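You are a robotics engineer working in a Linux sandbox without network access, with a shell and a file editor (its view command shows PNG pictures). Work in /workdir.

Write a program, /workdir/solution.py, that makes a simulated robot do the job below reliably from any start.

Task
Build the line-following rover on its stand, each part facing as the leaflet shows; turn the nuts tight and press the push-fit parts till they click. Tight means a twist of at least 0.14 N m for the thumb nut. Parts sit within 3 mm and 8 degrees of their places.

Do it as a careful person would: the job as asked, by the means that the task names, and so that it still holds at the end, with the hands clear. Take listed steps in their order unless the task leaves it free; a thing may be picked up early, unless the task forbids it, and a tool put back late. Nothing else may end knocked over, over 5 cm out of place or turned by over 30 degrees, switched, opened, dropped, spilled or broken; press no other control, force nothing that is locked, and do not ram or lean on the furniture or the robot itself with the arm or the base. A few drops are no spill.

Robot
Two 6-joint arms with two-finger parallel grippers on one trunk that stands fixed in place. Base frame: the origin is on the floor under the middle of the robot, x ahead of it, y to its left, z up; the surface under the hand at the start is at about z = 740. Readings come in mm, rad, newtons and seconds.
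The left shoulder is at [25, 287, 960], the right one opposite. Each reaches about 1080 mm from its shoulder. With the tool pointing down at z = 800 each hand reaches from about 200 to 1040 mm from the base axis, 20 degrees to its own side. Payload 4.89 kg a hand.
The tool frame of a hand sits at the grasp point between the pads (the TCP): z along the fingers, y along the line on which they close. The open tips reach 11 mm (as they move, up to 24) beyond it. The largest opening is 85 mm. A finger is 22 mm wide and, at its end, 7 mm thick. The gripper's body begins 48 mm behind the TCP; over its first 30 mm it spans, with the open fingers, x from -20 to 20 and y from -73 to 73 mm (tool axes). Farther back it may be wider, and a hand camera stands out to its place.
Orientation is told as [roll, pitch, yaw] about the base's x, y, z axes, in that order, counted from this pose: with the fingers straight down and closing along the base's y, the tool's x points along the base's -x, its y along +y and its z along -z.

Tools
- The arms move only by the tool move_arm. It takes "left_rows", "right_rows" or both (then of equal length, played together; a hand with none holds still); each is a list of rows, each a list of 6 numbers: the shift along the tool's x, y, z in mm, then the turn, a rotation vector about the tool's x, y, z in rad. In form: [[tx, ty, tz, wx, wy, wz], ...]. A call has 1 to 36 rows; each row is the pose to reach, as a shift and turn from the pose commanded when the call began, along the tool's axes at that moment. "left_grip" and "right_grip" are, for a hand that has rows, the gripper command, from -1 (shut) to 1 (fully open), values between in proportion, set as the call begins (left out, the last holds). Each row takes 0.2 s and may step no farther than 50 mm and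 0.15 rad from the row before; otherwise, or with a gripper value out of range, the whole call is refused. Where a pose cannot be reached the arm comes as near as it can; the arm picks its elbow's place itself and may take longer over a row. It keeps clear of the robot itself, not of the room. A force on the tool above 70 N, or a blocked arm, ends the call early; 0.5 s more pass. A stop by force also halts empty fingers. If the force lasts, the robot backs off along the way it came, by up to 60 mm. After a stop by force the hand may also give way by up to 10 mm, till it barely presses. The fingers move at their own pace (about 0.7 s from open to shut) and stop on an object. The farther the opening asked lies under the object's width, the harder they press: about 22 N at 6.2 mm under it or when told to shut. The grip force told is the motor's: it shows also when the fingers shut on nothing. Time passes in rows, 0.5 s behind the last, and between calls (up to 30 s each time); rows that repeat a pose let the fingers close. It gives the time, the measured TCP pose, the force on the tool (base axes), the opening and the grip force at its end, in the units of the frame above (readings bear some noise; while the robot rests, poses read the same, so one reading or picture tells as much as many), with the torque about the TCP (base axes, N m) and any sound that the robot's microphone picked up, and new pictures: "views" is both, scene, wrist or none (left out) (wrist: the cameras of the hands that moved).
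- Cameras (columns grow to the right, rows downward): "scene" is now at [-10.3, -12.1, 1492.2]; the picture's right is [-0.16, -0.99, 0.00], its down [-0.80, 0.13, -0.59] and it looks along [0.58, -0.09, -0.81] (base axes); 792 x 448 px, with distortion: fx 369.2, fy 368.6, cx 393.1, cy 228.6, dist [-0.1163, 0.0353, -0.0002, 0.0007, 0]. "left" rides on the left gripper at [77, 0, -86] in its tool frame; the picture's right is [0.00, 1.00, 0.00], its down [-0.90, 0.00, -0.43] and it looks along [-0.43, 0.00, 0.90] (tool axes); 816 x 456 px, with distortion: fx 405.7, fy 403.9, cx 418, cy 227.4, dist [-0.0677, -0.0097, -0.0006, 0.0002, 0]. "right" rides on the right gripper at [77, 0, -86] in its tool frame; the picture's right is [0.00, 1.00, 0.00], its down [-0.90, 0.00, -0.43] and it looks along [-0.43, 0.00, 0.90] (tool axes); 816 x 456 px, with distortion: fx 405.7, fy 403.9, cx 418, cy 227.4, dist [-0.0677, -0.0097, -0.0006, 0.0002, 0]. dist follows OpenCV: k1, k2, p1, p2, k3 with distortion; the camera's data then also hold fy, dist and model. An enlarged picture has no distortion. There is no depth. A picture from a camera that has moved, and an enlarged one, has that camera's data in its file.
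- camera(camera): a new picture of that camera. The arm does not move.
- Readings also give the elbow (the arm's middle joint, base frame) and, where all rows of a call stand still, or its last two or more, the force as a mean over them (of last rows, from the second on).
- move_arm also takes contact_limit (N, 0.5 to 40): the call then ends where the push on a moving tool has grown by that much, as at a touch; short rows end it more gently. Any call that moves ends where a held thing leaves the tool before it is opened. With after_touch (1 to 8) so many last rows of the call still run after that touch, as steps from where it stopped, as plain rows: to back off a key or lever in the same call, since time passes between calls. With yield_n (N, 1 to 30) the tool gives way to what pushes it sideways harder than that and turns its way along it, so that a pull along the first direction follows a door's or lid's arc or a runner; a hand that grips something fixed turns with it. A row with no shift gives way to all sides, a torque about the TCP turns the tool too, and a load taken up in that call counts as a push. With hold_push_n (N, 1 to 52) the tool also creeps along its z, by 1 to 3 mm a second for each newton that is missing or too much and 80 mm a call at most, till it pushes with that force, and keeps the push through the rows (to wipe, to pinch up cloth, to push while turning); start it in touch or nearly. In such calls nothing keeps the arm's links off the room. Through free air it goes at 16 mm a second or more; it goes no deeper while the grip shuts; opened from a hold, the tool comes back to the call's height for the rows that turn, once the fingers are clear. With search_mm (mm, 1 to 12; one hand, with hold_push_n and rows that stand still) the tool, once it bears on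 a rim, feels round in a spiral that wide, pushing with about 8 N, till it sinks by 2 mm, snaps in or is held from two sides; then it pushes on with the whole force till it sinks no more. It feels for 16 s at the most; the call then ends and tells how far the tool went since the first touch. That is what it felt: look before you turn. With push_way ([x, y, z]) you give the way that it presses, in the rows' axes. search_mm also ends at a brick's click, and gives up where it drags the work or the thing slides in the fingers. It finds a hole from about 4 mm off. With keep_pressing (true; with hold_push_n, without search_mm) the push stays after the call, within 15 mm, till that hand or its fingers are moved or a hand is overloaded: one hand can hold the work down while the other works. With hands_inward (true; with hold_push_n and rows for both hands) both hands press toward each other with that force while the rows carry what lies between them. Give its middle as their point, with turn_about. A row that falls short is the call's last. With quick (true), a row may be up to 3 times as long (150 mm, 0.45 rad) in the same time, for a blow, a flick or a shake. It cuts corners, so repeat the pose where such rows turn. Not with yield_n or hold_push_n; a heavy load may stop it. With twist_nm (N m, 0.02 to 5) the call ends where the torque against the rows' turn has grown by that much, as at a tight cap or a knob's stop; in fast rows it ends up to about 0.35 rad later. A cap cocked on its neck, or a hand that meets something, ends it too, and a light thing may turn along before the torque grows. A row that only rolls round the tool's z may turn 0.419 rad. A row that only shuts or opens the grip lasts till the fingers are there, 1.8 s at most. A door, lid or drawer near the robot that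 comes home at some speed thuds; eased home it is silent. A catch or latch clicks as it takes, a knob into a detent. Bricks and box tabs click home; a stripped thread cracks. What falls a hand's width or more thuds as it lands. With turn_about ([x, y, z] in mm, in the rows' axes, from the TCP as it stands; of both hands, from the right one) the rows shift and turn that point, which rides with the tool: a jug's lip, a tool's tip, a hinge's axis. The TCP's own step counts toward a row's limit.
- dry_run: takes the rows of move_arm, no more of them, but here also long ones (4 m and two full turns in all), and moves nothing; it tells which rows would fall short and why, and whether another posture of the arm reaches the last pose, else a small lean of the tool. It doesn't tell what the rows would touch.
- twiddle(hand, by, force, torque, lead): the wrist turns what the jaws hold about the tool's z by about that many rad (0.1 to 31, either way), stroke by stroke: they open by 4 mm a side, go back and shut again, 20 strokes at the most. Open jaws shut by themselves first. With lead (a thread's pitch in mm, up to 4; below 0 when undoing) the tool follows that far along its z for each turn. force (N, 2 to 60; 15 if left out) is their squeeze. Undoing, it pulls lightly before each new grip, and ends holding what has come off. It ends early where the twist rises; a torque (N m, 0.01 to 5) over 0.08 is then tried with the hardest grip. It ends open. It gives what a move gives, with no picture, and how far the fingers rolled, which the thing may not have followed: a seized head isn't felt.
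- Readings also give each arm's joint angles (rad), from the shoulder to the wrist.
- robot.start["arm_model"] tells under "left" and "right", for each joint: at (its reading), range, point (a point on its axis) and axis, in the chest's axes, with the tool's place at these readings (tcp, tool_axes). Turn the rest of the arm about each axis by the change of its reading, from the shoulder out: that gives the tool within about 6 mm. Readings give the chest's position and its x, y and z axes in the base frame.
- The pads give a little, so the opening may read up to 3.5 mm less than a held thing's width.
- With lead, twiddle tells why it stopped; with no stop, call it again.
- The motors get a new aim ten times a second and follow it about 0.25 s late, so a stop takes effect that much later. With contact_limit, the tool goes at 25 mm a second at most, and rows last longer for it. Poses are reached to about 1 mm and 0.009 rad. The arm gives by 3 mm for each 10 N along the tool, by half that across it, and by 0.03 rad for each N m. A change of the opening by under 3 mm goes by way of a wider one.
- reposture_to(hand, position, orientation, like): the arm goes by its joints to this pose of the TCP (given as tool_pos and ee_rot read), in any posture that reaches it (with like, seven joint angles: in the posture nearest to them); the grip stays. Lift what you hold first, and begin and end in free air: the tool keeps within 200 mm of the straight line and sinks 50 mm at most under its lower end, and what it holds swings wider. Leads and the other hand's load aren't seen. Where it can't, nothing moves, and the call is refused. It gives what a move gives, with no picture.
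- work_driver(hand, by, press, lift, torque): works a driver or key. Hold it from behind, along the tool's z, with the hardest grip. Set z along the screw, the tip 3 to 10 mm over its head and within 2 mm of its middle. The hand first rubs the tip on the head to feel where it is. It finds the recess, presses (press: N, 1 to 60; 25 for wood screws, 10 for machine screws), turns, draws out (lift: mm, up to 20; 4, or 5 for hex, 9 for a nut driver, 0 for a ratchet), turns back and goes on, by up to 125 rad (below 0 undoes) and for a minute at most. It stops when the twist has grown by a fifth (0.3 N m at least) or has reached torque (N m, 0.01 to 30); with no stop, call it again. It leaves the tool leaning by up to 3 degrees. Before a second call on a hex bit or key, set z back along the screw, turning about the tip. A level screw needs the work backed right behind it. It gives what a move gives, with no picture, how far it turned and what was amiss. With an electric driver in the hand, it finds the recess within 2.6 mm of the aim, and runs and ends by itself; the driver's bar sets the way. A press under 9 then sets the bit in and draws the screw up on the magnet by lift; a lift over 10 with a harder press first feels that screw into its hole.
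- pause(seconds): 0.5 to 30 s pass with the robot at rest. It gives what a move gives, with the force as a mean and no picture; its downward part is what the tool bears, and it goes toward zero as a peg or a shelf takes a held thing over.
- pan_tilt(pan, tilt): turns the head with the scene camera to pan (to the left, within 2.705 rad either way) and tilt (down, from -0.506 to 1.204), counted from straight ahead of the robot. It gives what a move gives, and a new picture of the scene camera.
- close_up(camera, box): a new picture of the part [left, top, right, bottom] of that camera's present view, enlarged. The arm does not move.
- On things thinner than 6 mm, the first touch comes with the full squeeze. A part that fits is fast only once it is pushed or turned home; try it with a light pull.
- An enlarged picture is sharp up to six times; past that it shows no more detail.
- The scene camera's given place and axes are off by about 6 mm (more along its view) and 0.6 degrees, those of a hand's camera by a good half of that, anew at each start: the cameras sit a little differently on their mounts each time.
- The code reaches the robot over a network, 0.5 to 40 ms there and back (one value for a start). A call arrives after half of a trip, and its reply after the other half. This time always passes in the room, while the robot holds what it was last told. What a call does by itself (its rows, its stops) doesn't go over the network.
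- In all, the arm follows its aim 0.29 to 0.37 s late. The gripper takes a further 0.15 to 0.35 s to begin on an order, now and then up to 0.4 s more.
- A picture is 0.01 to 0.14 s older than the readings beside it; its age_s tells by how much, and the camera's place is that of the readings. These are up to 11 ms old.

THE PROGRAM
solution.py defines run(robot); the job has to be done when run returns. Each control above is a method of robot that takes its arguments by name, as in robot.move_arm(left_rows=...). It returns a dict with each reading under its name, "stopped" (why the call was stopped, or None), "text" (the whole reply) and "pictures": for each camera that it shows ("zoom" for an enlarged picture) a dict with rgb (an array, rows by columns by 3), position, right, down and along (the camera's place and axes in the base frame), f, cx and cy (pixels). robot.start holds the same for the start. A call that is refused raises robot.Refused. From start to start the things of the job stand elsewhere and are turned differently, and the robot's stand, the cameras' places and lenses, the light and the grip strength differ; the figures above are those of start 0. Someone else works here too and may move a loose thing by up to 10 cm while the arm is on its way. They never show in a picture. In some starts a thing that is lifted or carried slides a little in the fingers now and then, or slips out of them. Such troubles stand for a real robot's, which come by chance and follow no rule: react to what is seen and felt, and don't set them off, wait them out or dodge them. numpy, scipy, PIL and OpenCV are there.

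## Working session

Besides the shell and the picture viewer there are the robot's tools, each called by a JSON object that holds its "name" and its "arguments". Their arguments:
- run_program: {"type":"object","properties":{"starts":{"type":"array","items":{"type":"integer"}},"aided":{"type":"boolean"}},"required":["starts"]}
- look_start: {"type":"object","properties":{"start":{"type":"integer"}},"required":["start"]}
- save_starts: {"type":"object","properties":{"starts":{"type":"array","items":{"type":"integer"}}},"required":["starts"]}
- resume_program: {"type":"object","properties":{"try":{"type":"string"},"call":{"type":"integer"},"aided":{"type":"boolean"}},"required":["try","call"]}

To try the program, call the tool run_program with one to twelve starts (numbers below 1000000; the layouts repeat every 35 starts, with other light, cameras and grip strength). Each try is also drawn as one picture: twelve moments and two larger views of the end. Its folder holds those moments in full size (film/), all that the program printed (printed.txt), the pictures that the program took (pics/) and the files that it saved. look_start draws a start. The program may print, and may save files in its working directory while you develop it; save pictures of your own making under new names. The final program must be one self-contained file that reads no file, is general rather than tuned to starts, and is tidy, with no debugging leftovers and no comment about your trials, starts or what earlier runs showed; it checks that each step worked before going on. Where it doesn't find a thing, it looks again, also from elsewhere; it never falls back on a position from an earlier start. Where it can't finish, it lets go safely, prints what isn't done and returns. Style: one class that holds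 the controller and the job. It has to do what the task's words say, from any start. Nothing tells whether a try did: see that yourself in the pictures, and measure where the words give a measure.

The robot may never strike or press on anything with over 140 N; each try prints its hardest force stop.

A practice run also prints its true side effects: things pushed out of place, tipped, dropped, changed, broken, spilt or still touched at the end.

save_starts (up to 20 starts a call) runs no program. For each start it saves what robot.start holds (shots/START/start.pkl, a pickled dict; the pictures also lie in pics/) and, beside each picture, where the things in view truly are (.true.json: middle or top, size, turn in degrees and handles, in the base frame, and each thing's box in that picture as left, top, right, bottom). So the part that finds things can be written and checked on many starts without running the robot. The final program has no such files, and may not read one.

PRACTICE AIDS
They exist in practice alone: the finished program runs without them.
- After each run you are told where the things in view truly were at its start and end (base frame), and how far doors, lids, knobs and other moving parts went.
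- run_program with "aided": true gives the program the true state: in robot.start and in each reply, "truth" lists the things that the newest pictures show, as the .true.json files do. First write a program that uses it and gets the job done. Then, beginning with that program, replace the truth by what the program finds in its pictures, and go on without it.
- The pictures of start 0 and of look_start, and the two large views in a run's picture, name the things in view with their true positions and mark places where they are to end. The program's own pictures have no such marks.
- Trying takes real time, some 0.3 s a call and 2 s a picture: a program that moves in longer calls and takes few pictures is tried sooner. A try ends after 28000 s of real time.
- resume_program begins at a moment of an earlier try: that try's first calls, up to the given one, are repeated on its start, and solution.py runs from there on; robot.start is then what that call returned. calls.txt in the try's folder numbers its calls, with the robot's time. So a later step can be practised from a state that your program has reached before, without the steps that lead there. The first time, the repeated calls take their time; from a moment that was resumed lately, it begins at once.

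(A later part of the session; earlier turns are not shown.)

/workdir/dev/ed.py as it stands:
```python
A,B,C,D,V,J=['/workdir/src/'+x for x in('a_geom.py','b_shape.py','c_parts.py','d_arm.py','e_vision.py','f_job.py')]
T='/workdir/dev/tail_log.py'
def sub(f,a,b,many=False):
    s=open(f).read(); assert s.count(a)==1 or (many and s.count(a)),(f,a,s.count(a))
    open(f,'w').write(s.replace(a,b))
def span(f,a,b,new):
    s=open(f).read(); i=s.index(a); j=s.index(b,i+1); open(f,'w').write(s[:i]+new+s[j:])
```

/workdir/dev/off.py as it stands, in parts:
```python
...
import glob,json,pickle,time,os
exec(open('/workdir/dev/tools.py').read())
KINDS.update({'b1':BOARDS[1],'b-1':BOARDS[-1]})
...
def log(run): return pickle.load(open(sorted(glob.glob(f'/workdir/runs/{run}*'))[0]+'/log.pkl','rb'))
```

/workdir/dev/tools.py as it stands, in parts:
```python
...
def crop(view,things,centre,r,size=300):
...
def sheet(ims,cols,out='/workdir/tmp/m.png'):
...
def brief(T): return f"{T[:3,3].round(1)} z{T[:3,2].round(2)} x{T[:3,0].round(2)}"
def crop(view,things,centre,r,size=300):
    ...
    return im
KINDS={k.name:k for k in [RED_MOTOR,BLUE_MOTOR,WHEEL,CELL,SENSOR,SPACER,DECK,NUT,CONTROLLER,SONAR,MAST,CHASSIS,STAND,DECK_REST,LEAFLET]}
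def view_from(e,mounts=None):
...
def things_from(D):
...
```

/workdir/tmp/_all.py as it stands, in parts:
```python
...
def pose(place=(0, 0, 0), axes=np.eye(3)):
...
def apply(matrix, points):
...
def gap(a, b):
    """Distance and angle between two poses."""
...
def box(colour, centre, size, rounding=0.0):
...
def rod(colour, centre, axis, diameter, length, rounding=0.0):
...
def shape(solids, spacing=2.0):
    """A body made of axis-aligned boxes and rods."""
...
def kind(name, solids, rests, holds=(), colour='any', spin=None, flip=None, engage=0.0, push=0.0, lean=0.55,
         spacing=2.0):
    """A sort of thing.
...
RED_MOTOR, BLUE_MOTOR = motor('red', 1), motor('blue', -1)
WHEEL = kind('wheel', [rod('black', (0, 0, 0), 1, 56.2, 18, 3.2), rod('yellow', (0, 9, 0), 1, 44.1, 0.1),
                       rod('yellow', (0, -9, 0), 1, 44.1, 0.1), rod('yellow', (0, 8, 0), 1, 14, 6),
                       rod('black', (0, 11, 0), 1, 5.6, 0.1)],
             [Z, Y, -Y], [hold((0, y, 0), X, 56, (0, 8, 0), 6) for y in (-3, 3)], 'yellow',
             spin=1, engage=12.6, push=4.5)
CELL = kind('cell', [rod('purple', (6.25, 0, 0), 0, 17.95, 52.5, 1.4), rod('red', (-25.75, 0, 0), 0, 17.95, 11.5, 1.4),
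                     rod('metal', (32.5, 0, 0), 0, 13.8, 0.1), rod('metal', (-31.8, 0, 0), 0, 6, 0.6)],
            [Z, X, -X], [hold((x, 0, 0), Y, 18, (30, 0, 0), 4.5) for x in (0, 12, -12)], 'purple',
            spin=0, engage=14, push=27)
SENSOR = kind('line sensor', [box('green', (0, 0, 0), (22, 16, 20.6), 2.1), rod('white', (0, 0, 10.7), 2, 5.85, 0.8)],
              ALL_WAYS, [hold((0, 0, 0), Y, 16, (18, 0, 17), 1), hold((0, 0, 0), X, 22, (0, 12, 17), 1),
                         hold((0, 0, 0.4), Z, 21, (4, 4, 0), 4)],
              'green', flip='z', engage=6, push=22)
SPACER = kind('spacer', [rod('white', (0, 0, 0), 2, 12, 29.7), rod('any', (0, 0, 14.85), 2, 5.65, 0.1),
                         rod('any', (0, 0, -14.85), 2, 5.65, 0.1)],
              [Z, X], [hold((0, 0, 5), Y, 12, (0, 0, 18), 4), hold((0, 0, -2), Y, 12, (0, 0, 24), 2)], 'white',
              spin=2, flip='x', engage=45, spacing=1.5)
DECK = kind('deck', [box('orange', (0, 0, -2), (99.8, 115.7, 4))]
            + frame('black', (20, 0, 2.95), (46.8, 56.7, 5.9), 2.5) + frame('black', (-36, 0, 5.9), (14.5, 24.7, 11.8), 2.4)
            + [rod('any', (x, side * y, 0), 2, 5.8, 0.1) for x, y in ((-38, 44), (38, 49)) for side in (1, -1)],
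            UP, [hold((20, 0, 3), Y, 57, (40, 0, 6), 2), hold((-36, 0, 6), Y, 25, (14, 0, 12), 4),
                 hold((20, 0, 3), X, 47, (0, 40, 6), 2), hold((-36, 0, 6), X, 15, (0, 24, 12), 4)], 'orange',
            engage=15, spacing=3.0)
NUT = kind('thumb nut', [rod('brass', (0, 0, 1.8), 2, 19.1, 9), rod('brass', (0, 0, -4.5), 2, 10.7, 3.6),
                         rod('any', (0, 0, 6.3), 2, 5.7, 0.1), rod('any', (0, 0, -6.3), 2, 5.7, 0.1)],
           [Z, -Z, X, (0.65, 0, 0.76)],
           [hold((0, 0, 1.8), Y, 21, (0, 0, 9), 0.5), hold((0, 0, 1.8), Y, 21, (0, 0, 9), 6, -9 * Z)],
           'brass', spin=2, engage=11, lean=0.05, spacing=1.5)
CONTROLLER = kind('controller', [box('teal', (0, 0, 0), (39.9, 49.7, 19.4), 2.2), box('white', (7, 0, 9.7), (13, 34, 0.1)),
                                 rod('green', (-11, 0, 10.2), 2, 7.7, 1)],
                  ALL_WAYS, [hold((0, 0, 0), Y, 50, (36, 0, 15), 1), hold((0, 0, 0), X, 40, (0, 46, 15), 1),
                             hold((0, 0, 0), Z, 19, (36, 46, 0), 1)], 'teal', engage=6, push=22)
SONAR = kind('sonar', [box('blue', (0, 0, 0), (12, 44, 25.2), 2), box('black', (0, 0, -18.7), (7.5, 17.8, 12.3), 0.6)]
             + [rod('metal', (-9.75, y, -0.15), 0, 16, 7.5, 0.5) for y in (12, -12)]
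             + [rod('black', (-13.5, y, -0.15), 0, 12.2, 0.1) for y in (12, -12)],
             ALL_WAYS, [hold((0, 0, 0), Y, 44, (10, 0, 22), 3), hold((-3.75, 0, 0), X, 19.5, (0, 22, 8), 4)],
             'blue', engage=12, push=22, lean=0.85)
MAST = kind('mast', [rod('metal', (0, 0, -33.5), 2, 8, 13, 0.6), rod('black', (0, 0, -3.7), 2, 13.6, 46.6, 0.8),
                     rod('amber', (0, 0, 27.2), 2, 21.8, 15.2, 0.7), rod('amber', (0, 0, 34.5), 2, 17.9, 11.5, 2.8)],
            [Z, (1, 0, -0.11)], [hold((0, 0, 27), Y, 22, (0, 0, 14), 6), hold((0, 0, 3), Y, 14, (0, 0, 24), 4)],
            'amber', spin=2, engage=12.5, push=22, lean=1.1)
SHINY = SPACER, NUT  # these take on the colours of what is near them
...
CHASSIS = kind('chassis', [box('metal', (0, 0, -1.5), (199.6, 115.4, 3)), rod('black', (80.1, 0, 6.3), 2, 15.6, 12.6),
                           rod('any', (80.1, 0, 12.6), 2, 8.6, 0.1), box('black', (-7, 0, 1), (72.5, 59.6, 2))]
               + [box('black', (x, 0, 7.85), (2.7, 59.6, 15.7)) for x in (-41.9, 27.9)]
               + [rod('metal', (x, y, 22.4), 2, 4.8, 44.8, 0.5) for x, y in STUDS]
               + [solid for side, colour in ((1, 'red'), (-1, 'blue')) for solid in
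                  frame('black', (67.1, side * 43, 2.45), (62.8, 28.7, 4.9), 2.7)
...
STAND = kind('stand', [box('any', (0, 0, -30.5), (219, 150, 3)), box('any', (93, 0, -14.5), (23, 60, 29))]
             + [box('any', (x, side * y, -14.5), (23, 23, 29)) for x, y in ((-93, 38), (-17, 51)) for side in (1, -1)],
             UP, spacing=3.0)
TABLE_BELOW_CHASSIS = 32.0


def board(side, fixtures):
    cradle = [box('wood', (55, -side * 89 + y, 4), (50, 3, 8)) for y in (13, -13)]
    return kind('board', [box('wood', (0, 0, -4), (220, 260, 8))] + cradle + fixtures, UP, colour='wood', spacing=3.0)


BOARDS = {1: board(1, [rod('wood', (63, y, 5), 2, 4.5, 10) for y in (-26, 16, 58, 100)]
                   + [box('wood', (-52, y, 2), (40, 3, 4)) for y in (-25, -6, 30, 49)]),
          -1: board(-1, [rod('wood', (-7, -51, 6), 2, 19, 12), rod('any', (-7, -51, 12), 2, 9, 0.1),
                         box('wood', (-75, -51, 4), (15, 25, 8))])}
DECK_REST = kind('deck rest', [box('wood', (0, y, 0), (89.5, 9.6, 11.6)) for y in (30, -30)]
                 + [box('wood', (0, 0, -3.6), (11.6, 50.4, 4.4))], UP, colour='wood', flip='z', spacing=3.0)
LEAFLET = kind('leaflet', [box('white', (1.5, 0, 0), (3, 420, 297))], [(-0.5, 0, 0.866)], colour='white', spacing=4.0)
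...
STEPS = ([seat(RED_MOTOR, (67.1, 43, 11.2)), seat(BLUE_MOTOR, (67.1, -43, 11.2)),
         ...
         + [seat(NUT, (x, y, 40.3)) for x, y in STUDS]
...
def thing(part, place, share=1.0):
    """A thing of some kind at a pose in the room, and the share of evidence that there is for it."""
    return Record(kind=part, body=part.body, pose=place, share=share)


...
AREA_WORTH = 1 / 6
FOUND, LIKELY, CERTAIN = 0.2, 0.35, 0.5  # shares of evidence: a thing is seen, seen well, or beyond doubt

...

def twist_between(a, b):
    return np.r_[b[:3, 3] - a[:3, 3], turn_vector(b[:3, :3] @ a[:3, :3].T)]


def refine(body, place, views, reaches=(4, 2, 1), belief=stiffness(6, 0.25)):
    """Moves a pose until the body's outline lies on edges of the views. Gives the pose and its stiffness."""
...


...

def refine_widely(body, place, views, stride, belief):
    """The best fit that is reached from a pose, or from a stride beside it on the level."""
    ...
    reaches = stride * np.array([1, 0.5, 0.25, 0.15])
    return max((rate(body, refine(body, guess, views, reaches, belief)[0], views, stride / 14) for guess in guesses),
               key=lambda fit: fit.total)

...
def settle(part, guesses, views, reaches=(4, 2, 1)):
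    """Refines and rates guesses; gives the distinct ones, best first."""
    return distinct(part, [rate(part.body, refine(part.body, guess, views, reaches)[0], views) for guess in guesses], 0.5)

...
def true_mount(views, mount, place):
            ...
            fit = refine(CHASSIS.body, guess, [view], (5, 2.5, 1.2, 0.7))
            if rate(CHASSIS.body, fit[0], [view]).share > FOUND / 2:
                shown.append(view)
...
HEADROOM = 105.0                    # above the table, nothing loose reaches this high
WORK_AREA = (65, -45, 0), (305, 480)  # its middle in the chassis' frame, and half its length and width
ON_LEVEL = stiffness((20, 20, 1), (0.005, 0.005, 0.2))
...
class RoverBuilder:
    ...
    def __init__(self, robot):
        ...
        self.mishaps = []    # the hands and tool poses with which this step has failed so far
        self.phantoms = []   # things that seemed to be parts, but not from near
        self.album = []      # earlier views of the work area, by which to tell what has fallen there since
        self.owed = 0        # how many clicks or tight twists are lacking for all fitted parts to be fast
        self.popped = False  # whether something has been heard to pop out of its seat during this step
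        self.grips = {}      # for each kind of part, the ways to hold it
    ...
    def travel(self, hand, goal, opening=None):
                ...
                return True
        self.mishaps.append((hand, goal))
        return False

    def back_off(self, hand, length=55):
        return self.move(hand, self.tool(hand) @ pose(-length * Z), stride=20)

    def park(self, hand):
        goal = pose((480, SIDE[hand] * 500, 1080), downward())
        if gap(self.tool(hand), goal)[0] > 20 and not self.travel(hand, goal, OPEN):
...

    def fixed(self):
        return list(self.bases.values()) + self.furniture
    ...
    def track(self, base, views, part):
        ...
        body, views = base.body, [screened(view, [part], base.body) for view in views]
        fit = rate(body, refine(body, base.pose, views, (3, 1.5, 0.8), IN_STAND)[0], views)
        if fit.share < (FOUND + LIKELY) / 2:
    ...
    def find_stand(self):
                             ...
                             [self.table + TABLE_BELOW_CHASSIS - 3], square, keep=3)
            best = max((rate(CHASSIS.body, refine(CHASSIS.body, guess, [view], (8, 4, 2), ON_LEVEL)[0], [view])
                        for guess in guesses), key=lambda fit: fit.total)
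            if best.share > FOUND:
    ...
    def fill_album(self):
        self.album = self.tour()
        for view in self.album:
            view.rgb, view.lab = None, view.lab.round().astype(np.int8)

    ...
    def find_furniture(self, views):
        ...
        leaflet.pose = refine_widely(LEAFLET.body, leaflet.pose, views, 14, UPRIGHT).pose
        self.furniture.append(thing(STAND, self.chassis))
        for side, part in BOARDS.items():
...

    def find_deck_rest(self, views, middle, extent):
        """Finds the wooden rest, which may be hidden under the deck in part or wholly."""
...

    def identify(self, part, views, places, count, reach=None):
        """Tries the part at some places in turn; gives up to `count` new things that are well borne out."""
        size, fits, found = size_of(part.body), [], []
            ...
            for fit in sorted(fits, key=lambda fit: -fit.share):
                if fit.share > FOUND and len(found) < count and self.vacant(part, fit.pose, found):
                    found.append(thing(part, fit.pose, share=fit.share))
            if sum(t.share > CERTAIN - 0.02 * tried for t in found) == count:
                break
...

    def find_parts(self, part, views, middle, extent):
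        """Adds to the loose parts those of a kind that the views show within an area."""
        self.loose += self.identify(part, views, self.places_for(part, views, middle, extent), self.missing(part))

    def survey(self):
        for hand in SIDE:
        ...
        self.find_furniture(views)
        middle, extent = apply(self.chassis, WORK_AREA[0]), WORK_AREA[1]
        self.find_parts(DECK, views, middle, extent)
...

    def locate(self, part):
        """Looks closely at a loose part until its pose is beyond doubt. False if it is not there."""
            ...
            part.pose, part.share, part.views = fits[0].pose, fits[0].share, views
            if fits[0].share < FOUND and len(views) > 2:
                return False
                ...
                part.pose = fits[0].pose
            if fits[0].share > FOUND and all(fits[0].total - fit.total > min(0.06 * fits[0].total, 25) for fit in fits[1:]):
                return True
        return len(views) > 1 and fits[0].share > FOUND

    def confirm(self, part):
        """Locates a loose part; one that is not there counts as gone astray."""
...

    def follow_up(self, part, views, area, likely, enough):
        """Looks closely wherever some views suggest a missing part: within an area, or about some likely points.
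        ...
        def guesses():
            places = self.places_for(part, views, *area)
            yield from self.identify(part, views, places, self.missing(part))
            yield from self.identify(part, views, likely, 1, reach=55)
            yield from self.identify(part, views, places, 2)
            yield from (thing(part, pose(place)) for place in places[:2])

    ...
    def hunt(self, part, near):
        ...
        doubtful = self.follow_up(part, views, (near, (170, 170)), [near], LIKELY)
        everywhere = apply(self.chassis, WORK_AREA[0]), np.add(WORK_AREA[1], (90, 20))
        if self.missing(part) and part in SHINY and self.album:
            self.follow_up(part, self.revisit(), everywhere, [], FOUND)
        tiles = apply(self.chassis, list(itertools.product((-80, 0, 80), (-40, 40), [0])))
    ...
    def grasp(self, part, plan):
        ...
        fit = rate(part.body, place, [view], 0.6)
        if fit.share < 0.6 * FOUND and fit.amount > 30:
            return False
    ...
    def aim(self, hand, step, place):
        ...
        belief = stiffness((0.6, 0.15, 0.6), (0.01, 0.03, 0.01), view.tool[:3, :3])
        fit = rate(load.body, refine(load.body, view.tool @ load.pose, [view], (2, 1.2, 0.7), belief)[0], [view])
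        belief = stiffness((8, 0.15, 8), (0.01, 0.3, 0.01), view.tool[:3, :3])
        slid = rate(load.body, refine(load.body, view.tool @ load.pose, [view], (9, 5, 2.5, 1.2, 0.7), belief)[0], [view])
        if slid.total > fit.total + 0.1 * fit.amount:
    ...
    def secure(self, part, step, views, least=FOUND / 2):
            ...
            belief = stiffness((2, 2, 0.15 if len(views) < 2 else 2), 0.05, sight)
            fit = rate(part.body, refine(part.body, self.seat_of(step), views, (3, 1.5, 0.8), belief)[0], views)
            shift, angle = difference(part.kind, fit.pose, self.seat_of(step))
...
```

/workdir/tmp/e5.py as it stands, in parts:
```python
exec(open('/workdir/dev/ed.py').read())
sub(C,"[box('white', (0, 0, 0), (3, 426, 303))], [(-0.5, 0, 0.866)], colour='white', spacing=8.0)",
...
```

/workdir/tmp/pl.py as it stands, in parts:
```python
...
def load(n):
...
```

View /workdir/tmp/m.png

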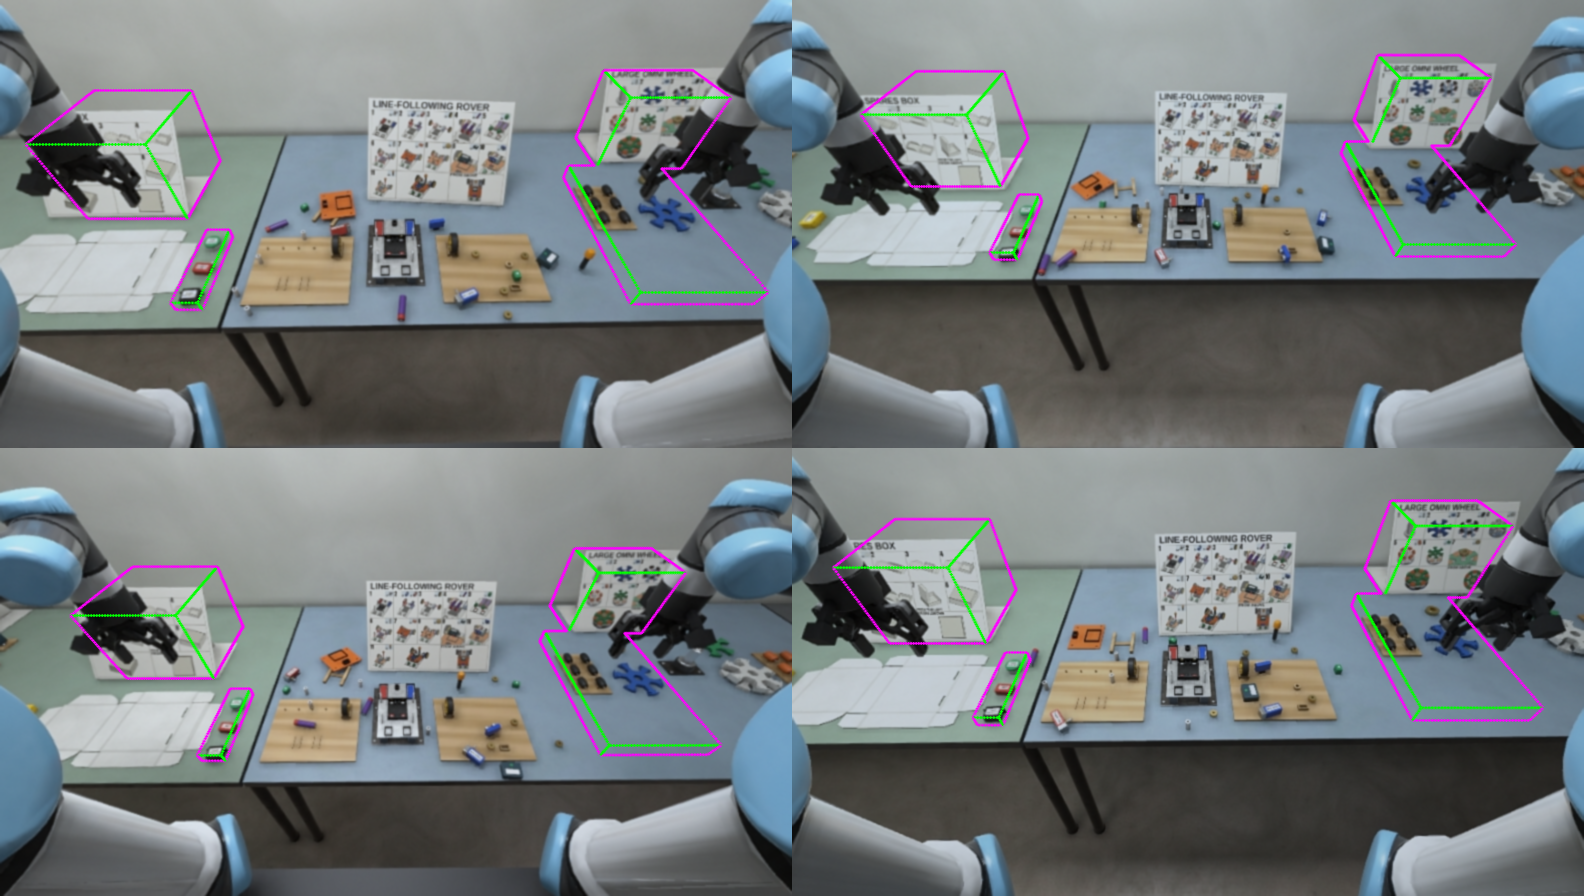

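```bash
cd /workdir && cat > tmp/q4.py <<'E'
exec(open('/workdir/dev/off.py').read())
A=shape([rod('white',(x,500,-20),2,d,24) for x,d in ((-134,66),(-48,54),(42,50))],2)
ims=[]
for run in [f'028_start{n}' for n in range(20,30)]+['026_start10','026_start16']:
    L=log(run); C=L['things'][0][1]; p=apply(C,(-45,500,-20))
    E=[e for e in L['log'][:30] if e['radius']==400 and e['hand']=='left']
    e=min(E,key=lambda e:np.linalg.norm(e['point']-p)); v=view_from(e,L['mounts'])
    ims.append(crop(v,[(A,C)],p,150,380))
sheet(ims,4)
E
python tmp/q4.py
```

```text
(no output)
```

View /workdir/tmp/m.png

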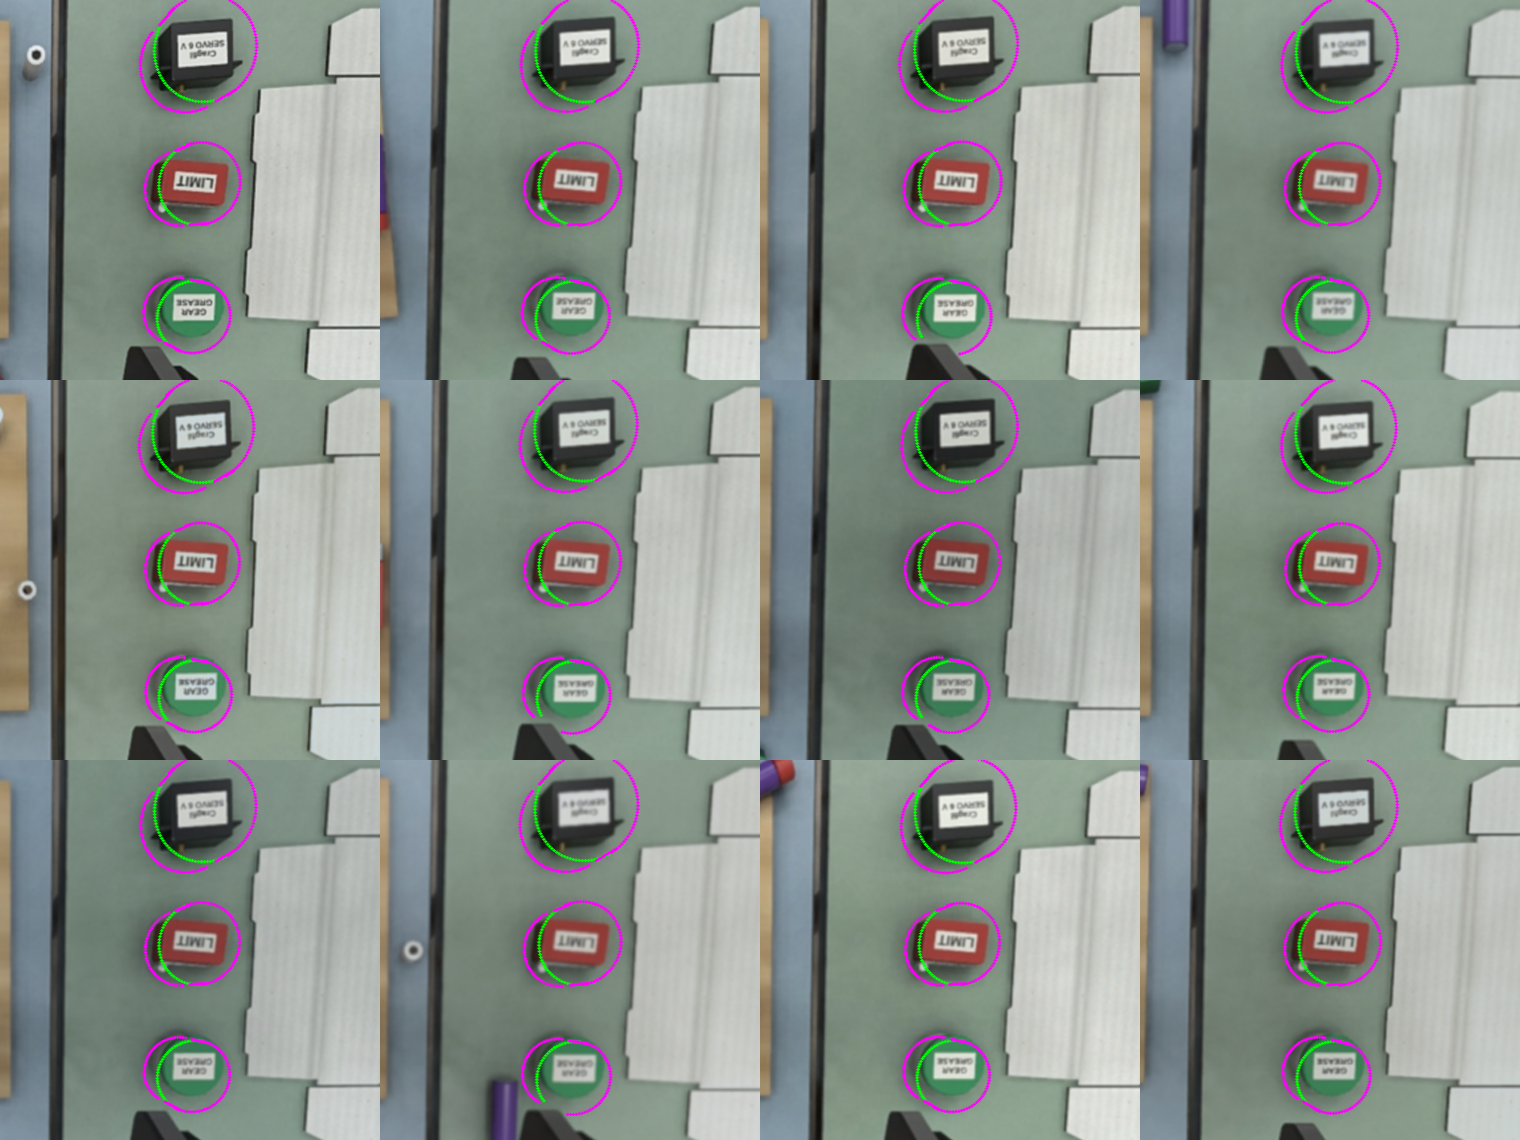

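```bash
cd /workdir && cp -r src tmp/src_ctx10 && cat > tmp/e1.py <<'E'
exec(open('/workdir/dev/ed.py').read())
sub(V,"FOUND, LIKELY, CERTAIN = 0.2, 0.35, 0.5  # shares of evidence: a thing is seen, seen well, or beyond doubt",
      "FAINT, FOUND, LIKELY, CERTAIN = 0.1, 0.2, 0.35, 0.5  # shares of evidence, from barely seen to beyond doubt")
sub(V,"share > FOUND / 2:","share > FAINT:")
sub(J,"FOUND / 2","FAINT",True)
sub(C,"TABLE_BELOW_CHASSIS = 32.0\n",'''TABLE_BELOW_CHASSIS = 32.0
# The room beside the work area that belongs to others: their spare parts, and their kits and leaflets.
KEEP_OUT = [kind('spares', [rod('white', (x, 500, -20), 2, size, 24) for x, size in ((-134, 64), (-48, 52), (42, 48))],
                 UP, spacing=3.0),
            kind('next places', [box('any', (300, 780, 98), (300, 300, 260)), box('any', (160, -720, -12), (260, 300, 40)),
                                 box('any', (500, -850, 98), (200, 300, 260))], UP, spacing=12.0)]
''')
sub(C,"""    return Record(kind=part, body=part.body, pose=place, share=share)""","""    return Record(kind=part, body=part.body, pose=place, share=share, misses=0)""")
sub(J,"WORK_AREA = (65, -45, 0), (305, 480)","WORK_AREA = (65, -25, 0), (305, 525)")
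sub(J,"self.furniture.append(thing(STAND, self.chassis))","self.furniture += [thing(part, self.chassis) for part in [STAND] + KEEP_OUT]")
sub(J,'''    def identify(self, part, views, places, count, reach=None):
        """Tries the part at some places in turn; gives up to `count` new things that are well borne out."""''',
'''    def identify(self, part, views, places, count, least, reach=None):
        """Tries the part at some places in turn; gives up to `count` new things with more than `least` evidence."""''')
sub(J,"if fit.share > FOUND and len(found) < count","if fit.share > least and len(found) < count")
sub(J,"        self.loose += self.identify(part, views, self.places_for(part, views, middle, extent), self.missing(part))",
"""        places = self.places_for(part, views, middle, extent)
        self.loose += self.identify(part, views, places, self.missing(part), FOUND)""")
sub(J,"""            yield from self.identify(part, views, places, self.missing(part))
            yield from self.identify(part, views, likely, 1, reach=55)
            yield from self.identify(part, views, places, 2)
""","""            yield from self.identify(part, views, places, self.missing(part), FAINT)
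            yield from self.identify(part, views, likely, 1, FAINT, reach=55)
            yield from self.identify(part, views, places, 2, FAINT)
""")
sub(J,"everywhere, [], FOUND)","everywhere, [], FAINT)")
sub(J,"if fits[0].share < FOUND and len(views) > 2:","if fits[0].share < FAINT and len(views) > 2:")
sub(J,"""            if fits[0].share > FOUND and all(fits[0].total - fit.total > min(0.06 * fits[0].total, 25) for fit in fits[1:]):
                return True
        return len(views) > 1 and fits[0].share > FOUND
""","""            lead = min(0.06 * fits[0].total, 25)
            if all(fits[0].total - fit.total > lead for fit in fits[1:]) and (fits[0].share > FOUND or len(views) > 2):
                return True
        return len(views) > 1 and fits[0].share > FAINT
""")
span(J,"    def confirm(self, part):","    def follow_up(",'''    def dismiss(self, part):
        """Takes note that a part is not where it seemed to be."""
        self.forget(part)
        self.phantoms.append(part)
        self.astray.append(part)

    def confirm(self, part):
        """Locates a loose part; one that is not there counts as gone astray."""
        there = self.locate(part)
        if not there:
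            self.dismiss(part)
        return there

''')
sub(J,"if fit.share < 0.6 * FOUND and fit.amount > 30:","if fit.share < min(FAINT, part.share - FOUND) and fit.amount > 30:")
sub(J,"""        self.mishaps.append((hand, goal))
        self.back_off(hand)
        return False

    def lift""","""        self.mishaps.append((hand, goal))
        self.back_off(hand)
        part.misses += 1
        if part.misses > 1 and part.share < LIKELY:
            self.dismiss(part)
        return False

    def lift""")
sub(J,"""                self.phantoms = []
                self.hunt(step.kind, middle)""","""                self.phantoms = []
                for doubtful in [t for t in self.loose if t.share < LIKELY]:
                    self.confirm(doubtful)
                self.hunt(step.kind, middle)""")
sub(T,"DECK_REST,LEAFLET]}","DECK_REST,LEAFLET,*KEEP_OUT]}")
sub('/workdir/dev/tools.py',"DECK_REST,LEAFLET]}","DECK_REST,LEAFLET,*KEEP_OUT]}")
E
python tmp/e1.py && cat > tmp/q5.py <<'E'
exec(open('/workdir/dev/off.py').read())
for run in sys.argv[1:]:
    L=log(run); s=RoverBuilder(Record(start={})); s.mounts=L['mounts']; s.table=L['table']; th=things_from(L)
    s.bases={'chassis':th[0]}; s.furniture=[t for t in th[1:] if t.kind is LEAFLET]; old=[t for t in th[1:]]
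    V=[view_from(e,L['mounts']) for e in L['log'][:30] if e['radius']==400]; t0=time.process_time()
    s.find_furniture(V)
    middle, extent = apply(s.chassis, WORK_AREA[0]), WORK_AREA[1]
    s.find_parts(DECK,V,middle,extent); s.find_deck_rest(V,middle,extent)
    for part in (CONTROLLER, RED_MOTOR, BLUE_MOTOR, SONAR, WHEEL, CELL, MAST, SENSOR, NUT, SPACER): s.find_parts(part,V,middle,extent)
    new=[(t.kind.name,apply(inverse(s.chassis),t.pose[:3,3]).round(),round(t.share,2)) for t in s.known()[1:] if not any(o.kind is t.kind and gap(o.pose,t.pose)[0]<8 for o in old)]
    print(run,round(time.process_time()-t0),'s',len(s.obstacles().data),'missing',{x.kind.name:s.missing(x.kind) for x in STEPS if s.missing(x.kind)},'new',[n for n in new if n[0] not in('spares','next places','leaflet')],flush=True)
E
(python tmp/q5.py 028_start29 028_start20 > tmp/o1.txt 2>&1 &  python tmp/q5.py 028_start23 026_start10 > tmp/o2.txt 2>&1; wait); cat tmp/o1.txt tmp/o2.txt
```

```text
028_start29 156 s 54103 missing {} new [('cell', array([ 80., 459., -24.]), np.float64(0.62))]
028_start20 164 s 55194 missing {'spacer': 1} new [('thumb nut', array([-183.,  342.,  -17.]), np.float64(0.32))]
028_start23 112 s 54451 missing {} new []
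026_start10 126 s 55023 missing {} new [('deck rest', array([-248.,  548.,  -26.]), 1.0)]
```

```bash
cd /workdir && cat > tmp/q6.py <<'E'
exec(open('/workdir/dev/off.py').read())
def prep(run):
    L=log(run); s=RoverBuilder(Record(start={})); s.mounts=L['mounts']; s.table=L['table']; th=things_from(L)
    s.bases={'chassis':th[0]}; s.old=th[1:]
    s.furniture=[t for t in th[1:] if t.kind in (LEAFLET,STAND,*BOARDS.values())]+[thing(k,s.chassis) for k in KEEP_OUT]
    V=[view_from(e,L['mounts']) for e in L['log'][:30] if e['radius']==400]
    s.furniture[0].pose = refine_widely(LEAFLET.body, s.furniture[0].pose, V, 14, UPRIGHT).pose
    return s,V,apply(s.chassis, WORK_AREA[0]), WORK_AREA[1]
rel=lambda s,p: apply(inverse(s.chassis),p).round().astype(int).tolist()
_settle=settle; TR=[]
def settle(part,g,v,*a):
    r=_settle(part,g,v,*a); TR.append(r[0]); return r
if __name__=='__main__':
    s,V,m,e=prep('028_start20')
    s.furniture+=[t for t in s.old if t.kind is DECK_REST]; s.loose=[t for t in s.old if t.kind in [x.kind for x in STEPS] and t.kind not in SHINY]
    print('true nuts',[rel(s,t.pose[:3,3]) for t in s.old if t.kind is NUT],'spacers',[rel(s,t.pose[:3,3]) for t in s.old if t.kind is SPACER])
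    print([rel(s,p) for p in s.places_for(NUT,V,m,e)])
    s.find_parts(NUT,V,m,e); print([(rel(s,f.pose[:3,3]),round(float(f.share),2)) for f in TR])
    s,V,m,e=prep('026_start10'); s.loose=[t for t in s.old if t.kind is DECK]
    print('old',[(t.kind.name,rel(s,t.pose[:3,3])) for t in s.old if t.kind in(DECK,DECK_REST)])
    _rate=rate
    def rate(*a):
        f=_rate(*a); print(rel(s,f.pose[:3,3]),round(f.total),round(f.amount)); return f
    s.find_deck_rest(V,m,e)
E
python tmp/q6.py
```

```text
true nuts [[-28, -343, -17], [-198, -259, -22], [-19, -214, -17], [-137, -262, -16]] spacers [[-181, 346, -18], [52, 252, -9], [-32, 354, -9], [-129, 390, -17]]
[[-197, -259, -20], [-137, -259, -20], [-34, 353, -20], [-27, -339, -20], [-154, -122, -20], [-154, -367, -20], [53, -367, -20], [-154, 368, -20], [-154, 121, -20], [-181, 346, -20], [-19, -219, -20], [53, 121, -20], [54, 368, -20], [53, 251, -20], [53, -122, -20], [121, 188, -20], [-126, 378, -20], [-207, 11, -20], [-209, -32, -20], [131, 221, -20], [-92, -317, -20], [361, 398, -20], [66, 188, -20], [-14, -369, -20], [366, 421, -20], [218, 236, -20], [126, 161, -20], [-154, -207, -20]]
[([-199, -259, -23], 0.75), ([-137, -262, -16], 0.39), ([-28, 357, -11], 0.01), ([-28, -343, -17], 0.73), ([-151, -125, -18], -0.0), ([-154, -366, -28], 0.04), ([50, -369, -26], 0.03), ([-147, 380, -15], -0.14), ([-153, 124, -28], -0.03), ([-183, 342, -17], 0.32)]
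old [('deck rest', [134, 186, -27]), ('deck', [136, 212, -16])]
[119, 188, -27] -158 423
[-248, 548, -26] 268 979
[-248, 466, -26] 369 1753
[-303, 31, -25] -357 1824
[93, 212, -26] -131 328
```

```bash
cd /workdir && cat > tmp/q7.py <<'E'
__name__='x'; exec(open('/workdir/tmp/q6.py').read())
_rate=rate; F=[]
def rate(*a):
    f=_rate(*a); F.append(f); return f
for run in sys.argv[1:]:
    s,V,m,e=prep(run); s.loose=[t for t in s.old if t.kind is DECK]; F.clear(); t0=time.process_time()
    s.find_deck_rest(V,m,e)
    print(run,round(time.process_time()-t0),'deck',[rel(s,t.pose[:3,3]) for t in s.loose],[(rel(s,f.pose[:3,3])[:2],round(f.amount),round(float(f.share),2)) for f in F],flush=True)
E
ls -d runs/026* | xargs -n1 basename | tr '\n' ' '; (python tmp/q7.py 028_start2{0..9} > tmp/o1.txt 2>&1 &  python tmp/q7.py $(ls -d runs/026* | xargs -n1 basename) > tmp/o2.txt 2>&1; wait); cat tmp/o1.txt tmp/o2.txt
```

```text
026_start0 026_start10 026_start12 026_start13 026_start15 026_start16 026_start18 026_start19 026_start3 026_start6 028_start20 5 deck [[189, 173, -15]] [([155, 193], 1056, 0.66), ([53, 154], 1990, -0.34), ([-302, 35], 1821, -0.59), ([-248, 558], 991, -0.25), ([155, 193], 1056, 0.67)]
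028_start21 6 deck [[188, 161, -15]] [([163, 148], 808, 0.69), ([-302, -243], 1863, -0.62), ([-302, -135], 2115, -0.6), ([163, 148], 714, 0.66), ([163, 148], 708, 0.68)]
028_start22 4 deck [[173, 247, -16]] [([163, 219], 984, 0.6), ([-248, 559], 988, -0.3), ([-300, 281], 1128, -0.6), ([-306, 331], 929, -0.67), ([163, 219], 901, 0.59)]
028_start23 6 deck [[177, 322, -22]] [([164, 210], 2796, 0.66), ([164, 210], 2796, 0.67), ([-249, 530], 1210, -0.31), ([-302, 100], 1730, -0.64), ([179, 325], 570, -0.39)]
028_start24 5 deck [[213, 182, -15]] [([170, 201], 1358, 0.7), ([170, 201], 1359, 0.7), ([-247, -402], 1971, -0.28), ([-248, 118], 2946, -0.27), ([170, 201], 1359, 0.7)]
028_start25 3 deck [[201, 197, -19]] [([136, 204], 2115, 0.61), ([136, 204], 2115, 0.62), ([136, 204], 2115, 0.61)]
028_start26 3 deck [[246, 201, -19]] [([170, 205], 2466, 0.62), ([170, 205], 2463, 0.63), ([182, 203], 2068, 0.33)]
028_start27 4 deck [[195, 187, -18]] [([138, 208], 2110, 0.65), ([138, 208], 2113, 0.65), ([-248, 164], 1972, -0.3), ([-248, 538], 982, -0.32), ([138, 208], 2115, 0.65)]
028_start28 2 deck [[210, 153, -16]] [([-136, -128], 2883, -0.43), ([218, 171], 64, -0.04)]
028_start29 3 deck [[181, 318, -28]] [([145, 200], 2926, 0.64), ([145, 200], 2924, 0.64), ([-295, 458], 1118, -0.7), ([194, 324], 2315, -0.33)]
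026_start0 5 deck [[256, 294, -21]] [([180, 225], 2762, 0.68), ([181, 225], 2776, 0.66), ([-248, 552], 979, -0.32), ([-293, 34], 2285, -0.6), ([255, 300], 578, -0.28)]
026_start10 5 deck [[136, 212, -16]] [([119, 188], 423, -0.37), ([-248, 548], 979, -0.27), ([-248, 466], 1753, -0.25), ([-303, 31], 1824, -0.61), ([93, 212], 328, -0.63)]
026_start12 4 deck [[245, 172, -18]] [([185, 196], 2095, 0.57), ([185, 196], 2092, 0.57), ([185, 196], 2088, 0.57)]
026_start13 5 deck [[141, 208, -15]] [([-247, -346], 1969, -0.33), ([-248, -145], 2913, -0.3), ([-248, -512], 1666, -0.31), ([-247, 156], 2931, -0.29), ([78, 200], 688, -0.43)]
026_start15 3 deck [[277, 150, -21]] [([184, 152], 2447, 0.75), ([184, 152], 2445, 0.75), ([220, 157], 1603, 0.19)]
026_start16 5 deck [[192, 319, -21]] [([180, 229], 2255, 0.73), ([-189, 259], 1917, -0.36), ([-304, -446], 1176, -0.68), ([-189, 265], 1923, -0.35), ([208, 330], 1078, -0.22)]
026_start18 5 deck [[298, 158, -21]] [([219, 176], 2387, 0.7), ([219, 176], 2387, 0.71), ([-249, 487], 1000, -0.28), ([-190, 163], 2849, 0.0), ([241, 176], 1852, 0.26)]
026_start19 5 deck [[218, 278, -20]] [([159, 202], 2471, 0.68), ([159, 202], 2447, 0.65), ([-248, 565], 980, -0.31), ([-248, 350], 1964, -0.35), ([186, 232], 1414, -0.31)]
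026_start3 3 deck [[263, 219, -21]] [([180, 167], 2734, 0.66), ([180, 167], 2703, 0.64), ([214, 195], 1788, 0.02)]
026_start6 4 deck [[142, 223, -16]] [([117, 201], 596, 0.13), ([-248, 37], 2928, -0.3), ([-189, -155], 2845, -0.33), ([-248, 188], 2825, -0.29), ([117, 201], 590, 0.13)]
```

```bash
cd /workdir && cat > tmp/e2.py <<'E'
exec(open('/workdir/dev/ed.py').read())
span(J,"    def find_deck_rest(","    def identify(",'''    def find_deck_rest(self, views):
        """Finds the wooden rest, unless the deck hides it."""
        decks, fits = [t for t in self.loose if t.kind is DECK], []
        places = spots(DECK_REST, views, self.known(), [self.relief([], *self.work_area()) + 12 * Z], 4)
        for place in places + [t.pose[:3, 3] for t in decks]:
            chosen = [screened(view, decks) for view in best_views(views, place, 30)]
            if chosen:
                guess = search(DECK_REST, place, chosen, 65, [self.table], resting_turns(DECK_REST))[0]
                fits.append(fitted(DECK_REST.body, guess, chosen, (6, 3, 1.5), ON_LEVEL))
        best = max(fits, key=lambda fit: fit.share, default=None)
        if best and best.share > FAINT:
            self.furniture = [t for t in self.furniture if t.kind is not DECK_REST] + [thing(DECK_REST, best.pose)]

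''')
sub(J,"""        self.album = self.tour()
""","""        self.album = self.tour()
        self.find_deck_rest(self.album)
""")
sub(J,"""    def fixed(self):""","""    def work_area(self, margin=(0, 0)):
        return apply(self.chassis, WORK_AREA[0]), np.add(WORK_AREA[1], margin)

    def fixed(self):""")
sub(J,"everywhere = apply(self.chassis, WORK_AREA[0]), np.add(WORK_AREA[1], (90, 20))","everywhere = self.work_area((90, 20))")
span(J,"    def find_parts(","    def survey(",'''    def find_parts(self, part, views, least=FOUND):
        """Adds to the loose parts the missing ones of a kind that the views show."""
        if self.missing(part):
            places = self.places_for(part, views, *self.work_area())
            self.loose += self.identify(part, views, places, self.missing(part), least)

''')
span(J,"        middle, extent = apply(self.chassis, WORK_AREA[0]), WORK_AREA[1]","    def locate(",'''        self.find_parts(DECK, views)
        self.find_deck_rest(views)
        for part in (CONTROLLER, RED_MOTOR, BLUE_MOTOR, SONAR, WHEEL, CELL, MAST, SENSOR):
            self.find_parts(part, views)
        self.find_parts(NUT, views, CERTAIN)
        self.find_parts(SPACER, views)
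        self.find_parts(NUT, views)

''')
sub(J,"if sum(t.share > CERTAIN - 0.02 * tried for t in found) == count:","if sum(t.share > max(CERTAIN - 0.02 * tried, LIKELY) for t in found) == count:")
sub(V,"def refine_widely(",'''def fitted(body, place, views, reaches, belief=LOOSELY, slack=0.35):
    """A pose refined and rated."""
    return rate(body, refine(body, place, views, reaches, belief)[0], views, slack)


def refine_widely(''')
sub(V,"def twist_between(","LOOSELY = stiffness(6, 0.25)\n\n\ndef twist_between(")
sub(V,"def refine(body, place, views, reaches=(4, 2, 1), belief=stiffness(6, 0.25)):","def refine(body, place, views, reaches, belief=LOOSELY):")
sub(V,"""    return max((rate(body, refine(body, guess, views, reaches, belief)[0], views, stride / 14) for guess in guesses),
               key=lambda fit: fit.total)""","""    return max((fitted(body, guess, views, reaches, belief, stride / 14) for guess in guesses), key=lambda fit: fit.total)""")
sub(V,"[rate(part.body, refine(part.body, guess, views, reaches)[0], views) for guess in guesses]","[fitted(part.body, guess, views, reaches) for guess in guesses]")
sub(J,"rate(body, refine(body, base.pose, views, (3, 1.5, 0.8), IN_STAND)[0], views)","fitted(body, base.pose, views, (3, 1.5, 0.8), IN_STAND)")
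sub(J,"""            best = max((rate(CHASSIS.body, refine(CHASSIS.body, guess, [view], (8, 4, 2), ON_LEVEL)[0], [view])
                        for guess in guesses), key=lambda fit: fit.total)""","""            best = max((fitted(CHASSIS.body, guess, [view], (8, 4, 2), ON_LEVEL) for guess in guesses),
                       key=lambda fit: fit.total)""")
sub(J,"rate(load.body, refine(load.body, view.tool @ load.pose, [view], (2, 1.2, 0.7), belief)[0], [view])","fitted(load.body, view.tool @ load.pose, [view], (2, 1.2, 0.7), belief)")
sub(J,"rate(load.body, refine(load.body, view.tool @ load.pose, [view], (9, 5, 2.5, 1.2, 0.7), belief)[0], [view])","fitted(load.body, view.tool @ load.pose, [view], (9, 5, 2.5, 1.2, 0.7), belief)")
sub(J,"rate(part.body, refine(part.body, self.seat_of(step), views, (3, 1.5, 0.8), belief)[0], views)","fitted(part.body, self.seat_of(step), views, (3, 1.5, 0.8), belief)")
E
python tmp/e2.py && cat > tmp/q5.py <<'E'
exec(open('/workdir/dev/off.py').read())
for run in sys.argv[1:]:
    L=log(run); s=RoverBuilder(Record(start={})); s.mounts=L['mounts']; s.table=L['table']; th=things_from(L)
    s.bases={'chassis':th[0]}; s.furniture=[t for t in th[1:] if t.kind is LEAFLET]; old=[t for t in th[1:]]
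    V=[view_from(e,L['mounts']) for e in L['log'][:30] if e['radius']==400]; t0=time.process_time()
    s.park=s.calibrate=lambda h:None; s.find_stand=lambda:None; s.sweep=lambda h:[v for v in V if v.hand==h]
    s.survey()
    new=[(t.kind.name,apply(inverse(s.chassis),t.pose[:3,3]).round(),round(float(t.share),2)) for t in s.known()[1:] if not any(o.kind is t.kind and gap(o.pose,t.pose)[0]<8 for o in old)]
    print(run,round(time.process_time()-t0),'s','missing',{x.kind.name:s.missing(x.kind) for x in STEPS if s.missing(x.kind)},'new',[n for n in new if n[0] not in('spares','next places','leaflet')],'weak',[(t.kind.name,round(float(t.share),2)) for t in s.loose if t.share<0.4],flush=True)
E
(python tmp/q5.py 028_start2{0,1,2} > tmp/o1.txt 2>&1 &  python tmp/q5.py 028_start2{4,6,9} > tmp/o2.txt 2>&1; wait); cat tmp/o1.txt tmp/o2.txt
```

```text
Still running in the background as job /tmp/bash_jobs.1000/0b5375881f04 (pid 10503).
```

```bash
cd /workdir && awk 'length>120{print FILENAME":"FNR": "$0}' src/*.py; python -m pyflakes --version 2>&1 | head -1; python -m pycodestyle --version 2>&1 | head -1
```

```text
src/b_shape.py:62:     return Record(solids=solids, spacing=spacing, skin=skin(solids, 1.5 * spacing), centre=centre, half=half, colour=np.array([s.colour for s in solids]),
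src/b_shape.py:121:         faces = [np.stack(np.meshgrid(*[[-1, 1] if i == k else line for i, line in enumerate(lines)]), -1).reshape(-1, 3)
src/c_parts.py:63:             + frame('black', (20, 0, 2.95), (46.8, 56.7, 5.9), 2.5) + frame('black', (-36, 0, 5.9), (14.5, 24.7, 11.8), 2.4)
src/c_parts.py:73: CONTROLLER = kind('controller', [box('teal', (0, 0, 0), (39.9, 49.7, 19.4), 2.2), box('white', (7, 0, 9.7), (13, 34, 0.1)),
src/c_parts.py:96:                   + [box(colour, (67.1, side * 43, 0.1), (53.8, 19.8, 0.1)), box('red', (-30.8, side * 17, 2.1), (12.3, 12.3, 0.1))]
src/c_parts.py:106:             kind('next places', [box('any', (300, 780, 98), (300, 300, 260)), box('any', (160, -720, -12), (260, 300, 40)),
src/c_parts.py:134:          + [seat(CONTROLLER, (20, 0, 9.5), on='deck'), seat(SONAR, (-36, 0, 24.9), on='deck'), seat(MAST, (80.1, 0, 40))])
src/e_vision.py:44:         like[:, COLOUR[shiny]] = np.maximum(like[:, COLOUR[shiny]], 0.8 * like[:, [COLOUR['wood'], COLOUR['table']]].max(1))
src/e_vision.py:239:     return max((fitted(body, guess, views, reaches, belief, stride / 14) for guess in guesses), key=lambda fit: fit.total)
src/f_job.py:258:             depths = [cast(t.body, apply(inverse(t.pose), eye), unit([point - eye]) @ t.pose[:3, :3]).min() for t in others]
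src/f_job.py:578:             return [(costs[i], seats[i]) for i in np.nonzero((lean_of(tools) < step.kind.lean) & (slope_of(tools) < 0.05))[0]]
src/f_job.py:594:         remote = (np.hypot(grid[..., 0] - 60, np.abs(grid[..., 1]) + 420) + 0.5 * np.linalg.norm(grid - part.pose[:3, 3], axis=2)
src/f_job.py:650:             tool = pose(np.r_[part.pose[:2, 3], push.height + 11 * np.sin(abs(push.lean))], push.axes) @ pose(-tip(0) * Z)
src/f_job.py:767:             self.move(hand, shifted(self.tool(hand), (self.table - self.tool(hand)[2, 3]) * Z), stride=5, contact_limit=3)
python3.13: No module named pyflakes
python3.13: No module named pycodestyle
```

```bash
cat /tmp/bash_jobs.1000/0b5375881f04/stdout /tmp/bash_jobs.1000/0b5375881f04/stderr
```

```text
028_start20 189 s missing {} new [] weak [('thumb nut', 0.4)]
028_start21 192 s missing {} new [] weak []
028_start22 146 s missing {} new [] weak []
028_start24 186 s missing {} new [] weak [('spacer', 0.36), ('thumb nut', 0.3)]
028_start26 195 s missing {} new [] weak [('thumb nut', 0.22)]
028_start29 249 s missing {} new [('cell', array([ 80., 459., -24.]), 0.62), ('spacer', array([ 205., -323.,  -22.]), 0.36)] weak [('spacer', 0.36), ('thumb nut', 0.39), ('thumb nut', 0.31)]
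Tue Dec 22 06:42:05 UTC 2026
```

```bash
cd /workdir && cat > tmp/q8.py <<'E'
__name__='x'; exec(open('/workdir/tmp/q6.py').read())
s,V,m,e=prep('028_start29')
print([(t.kind.name,rel(s,t.pose[:3,3])) for t in s.old if t.kind in SHINY])
p=apply(s.chassis,(205,-323,-22)); ch=best_views(V,p,15)
g=search(SPACER,p,ch,16,s.floors(p,16),resting_turns(SPACER),tilts=1,keep=3); f=settle(SPACER,g,ch)[0]; print(brief(f.pose),f.share)
g=search(NUT,p,ch,16,s.floors(p,16),resting_turns(NUT),tilts=1,keep=3); f2=settle(NUT,g,ch)[0]; print(brief(f2.pose),f2.share)
sheet([crop(v,[],p,30) for v in ch]+[crop(v,[(SPACER.body,f.pose)],p,30) for v in ch],3)
E
python tmp/q8.py
```

```text
[('thumb nut', [91, -175, -24]), ('thumb nut', [101, -321, -25]), ('thumb nut', [-140, -62, -24]), ('thumb nut', [-99, -324, -17]), ('spacer', [-43, 389, -17]), ('spacer', [-181, 3, -17]), ('spacer', [-25, 209, -9]), ('spacer', [73, 209, -17])]
[ 939.6 -332.6  750. ] z[-0.82 -0.05 -0.57] x[-0.57  0.13  0.81] 0.11517525730794989
[ 928.1 -333.1  751.6] z[ 0.07 -1.   -0.05] x[ 0.02 -0.05  1.  ] -0.06495714740323304
```

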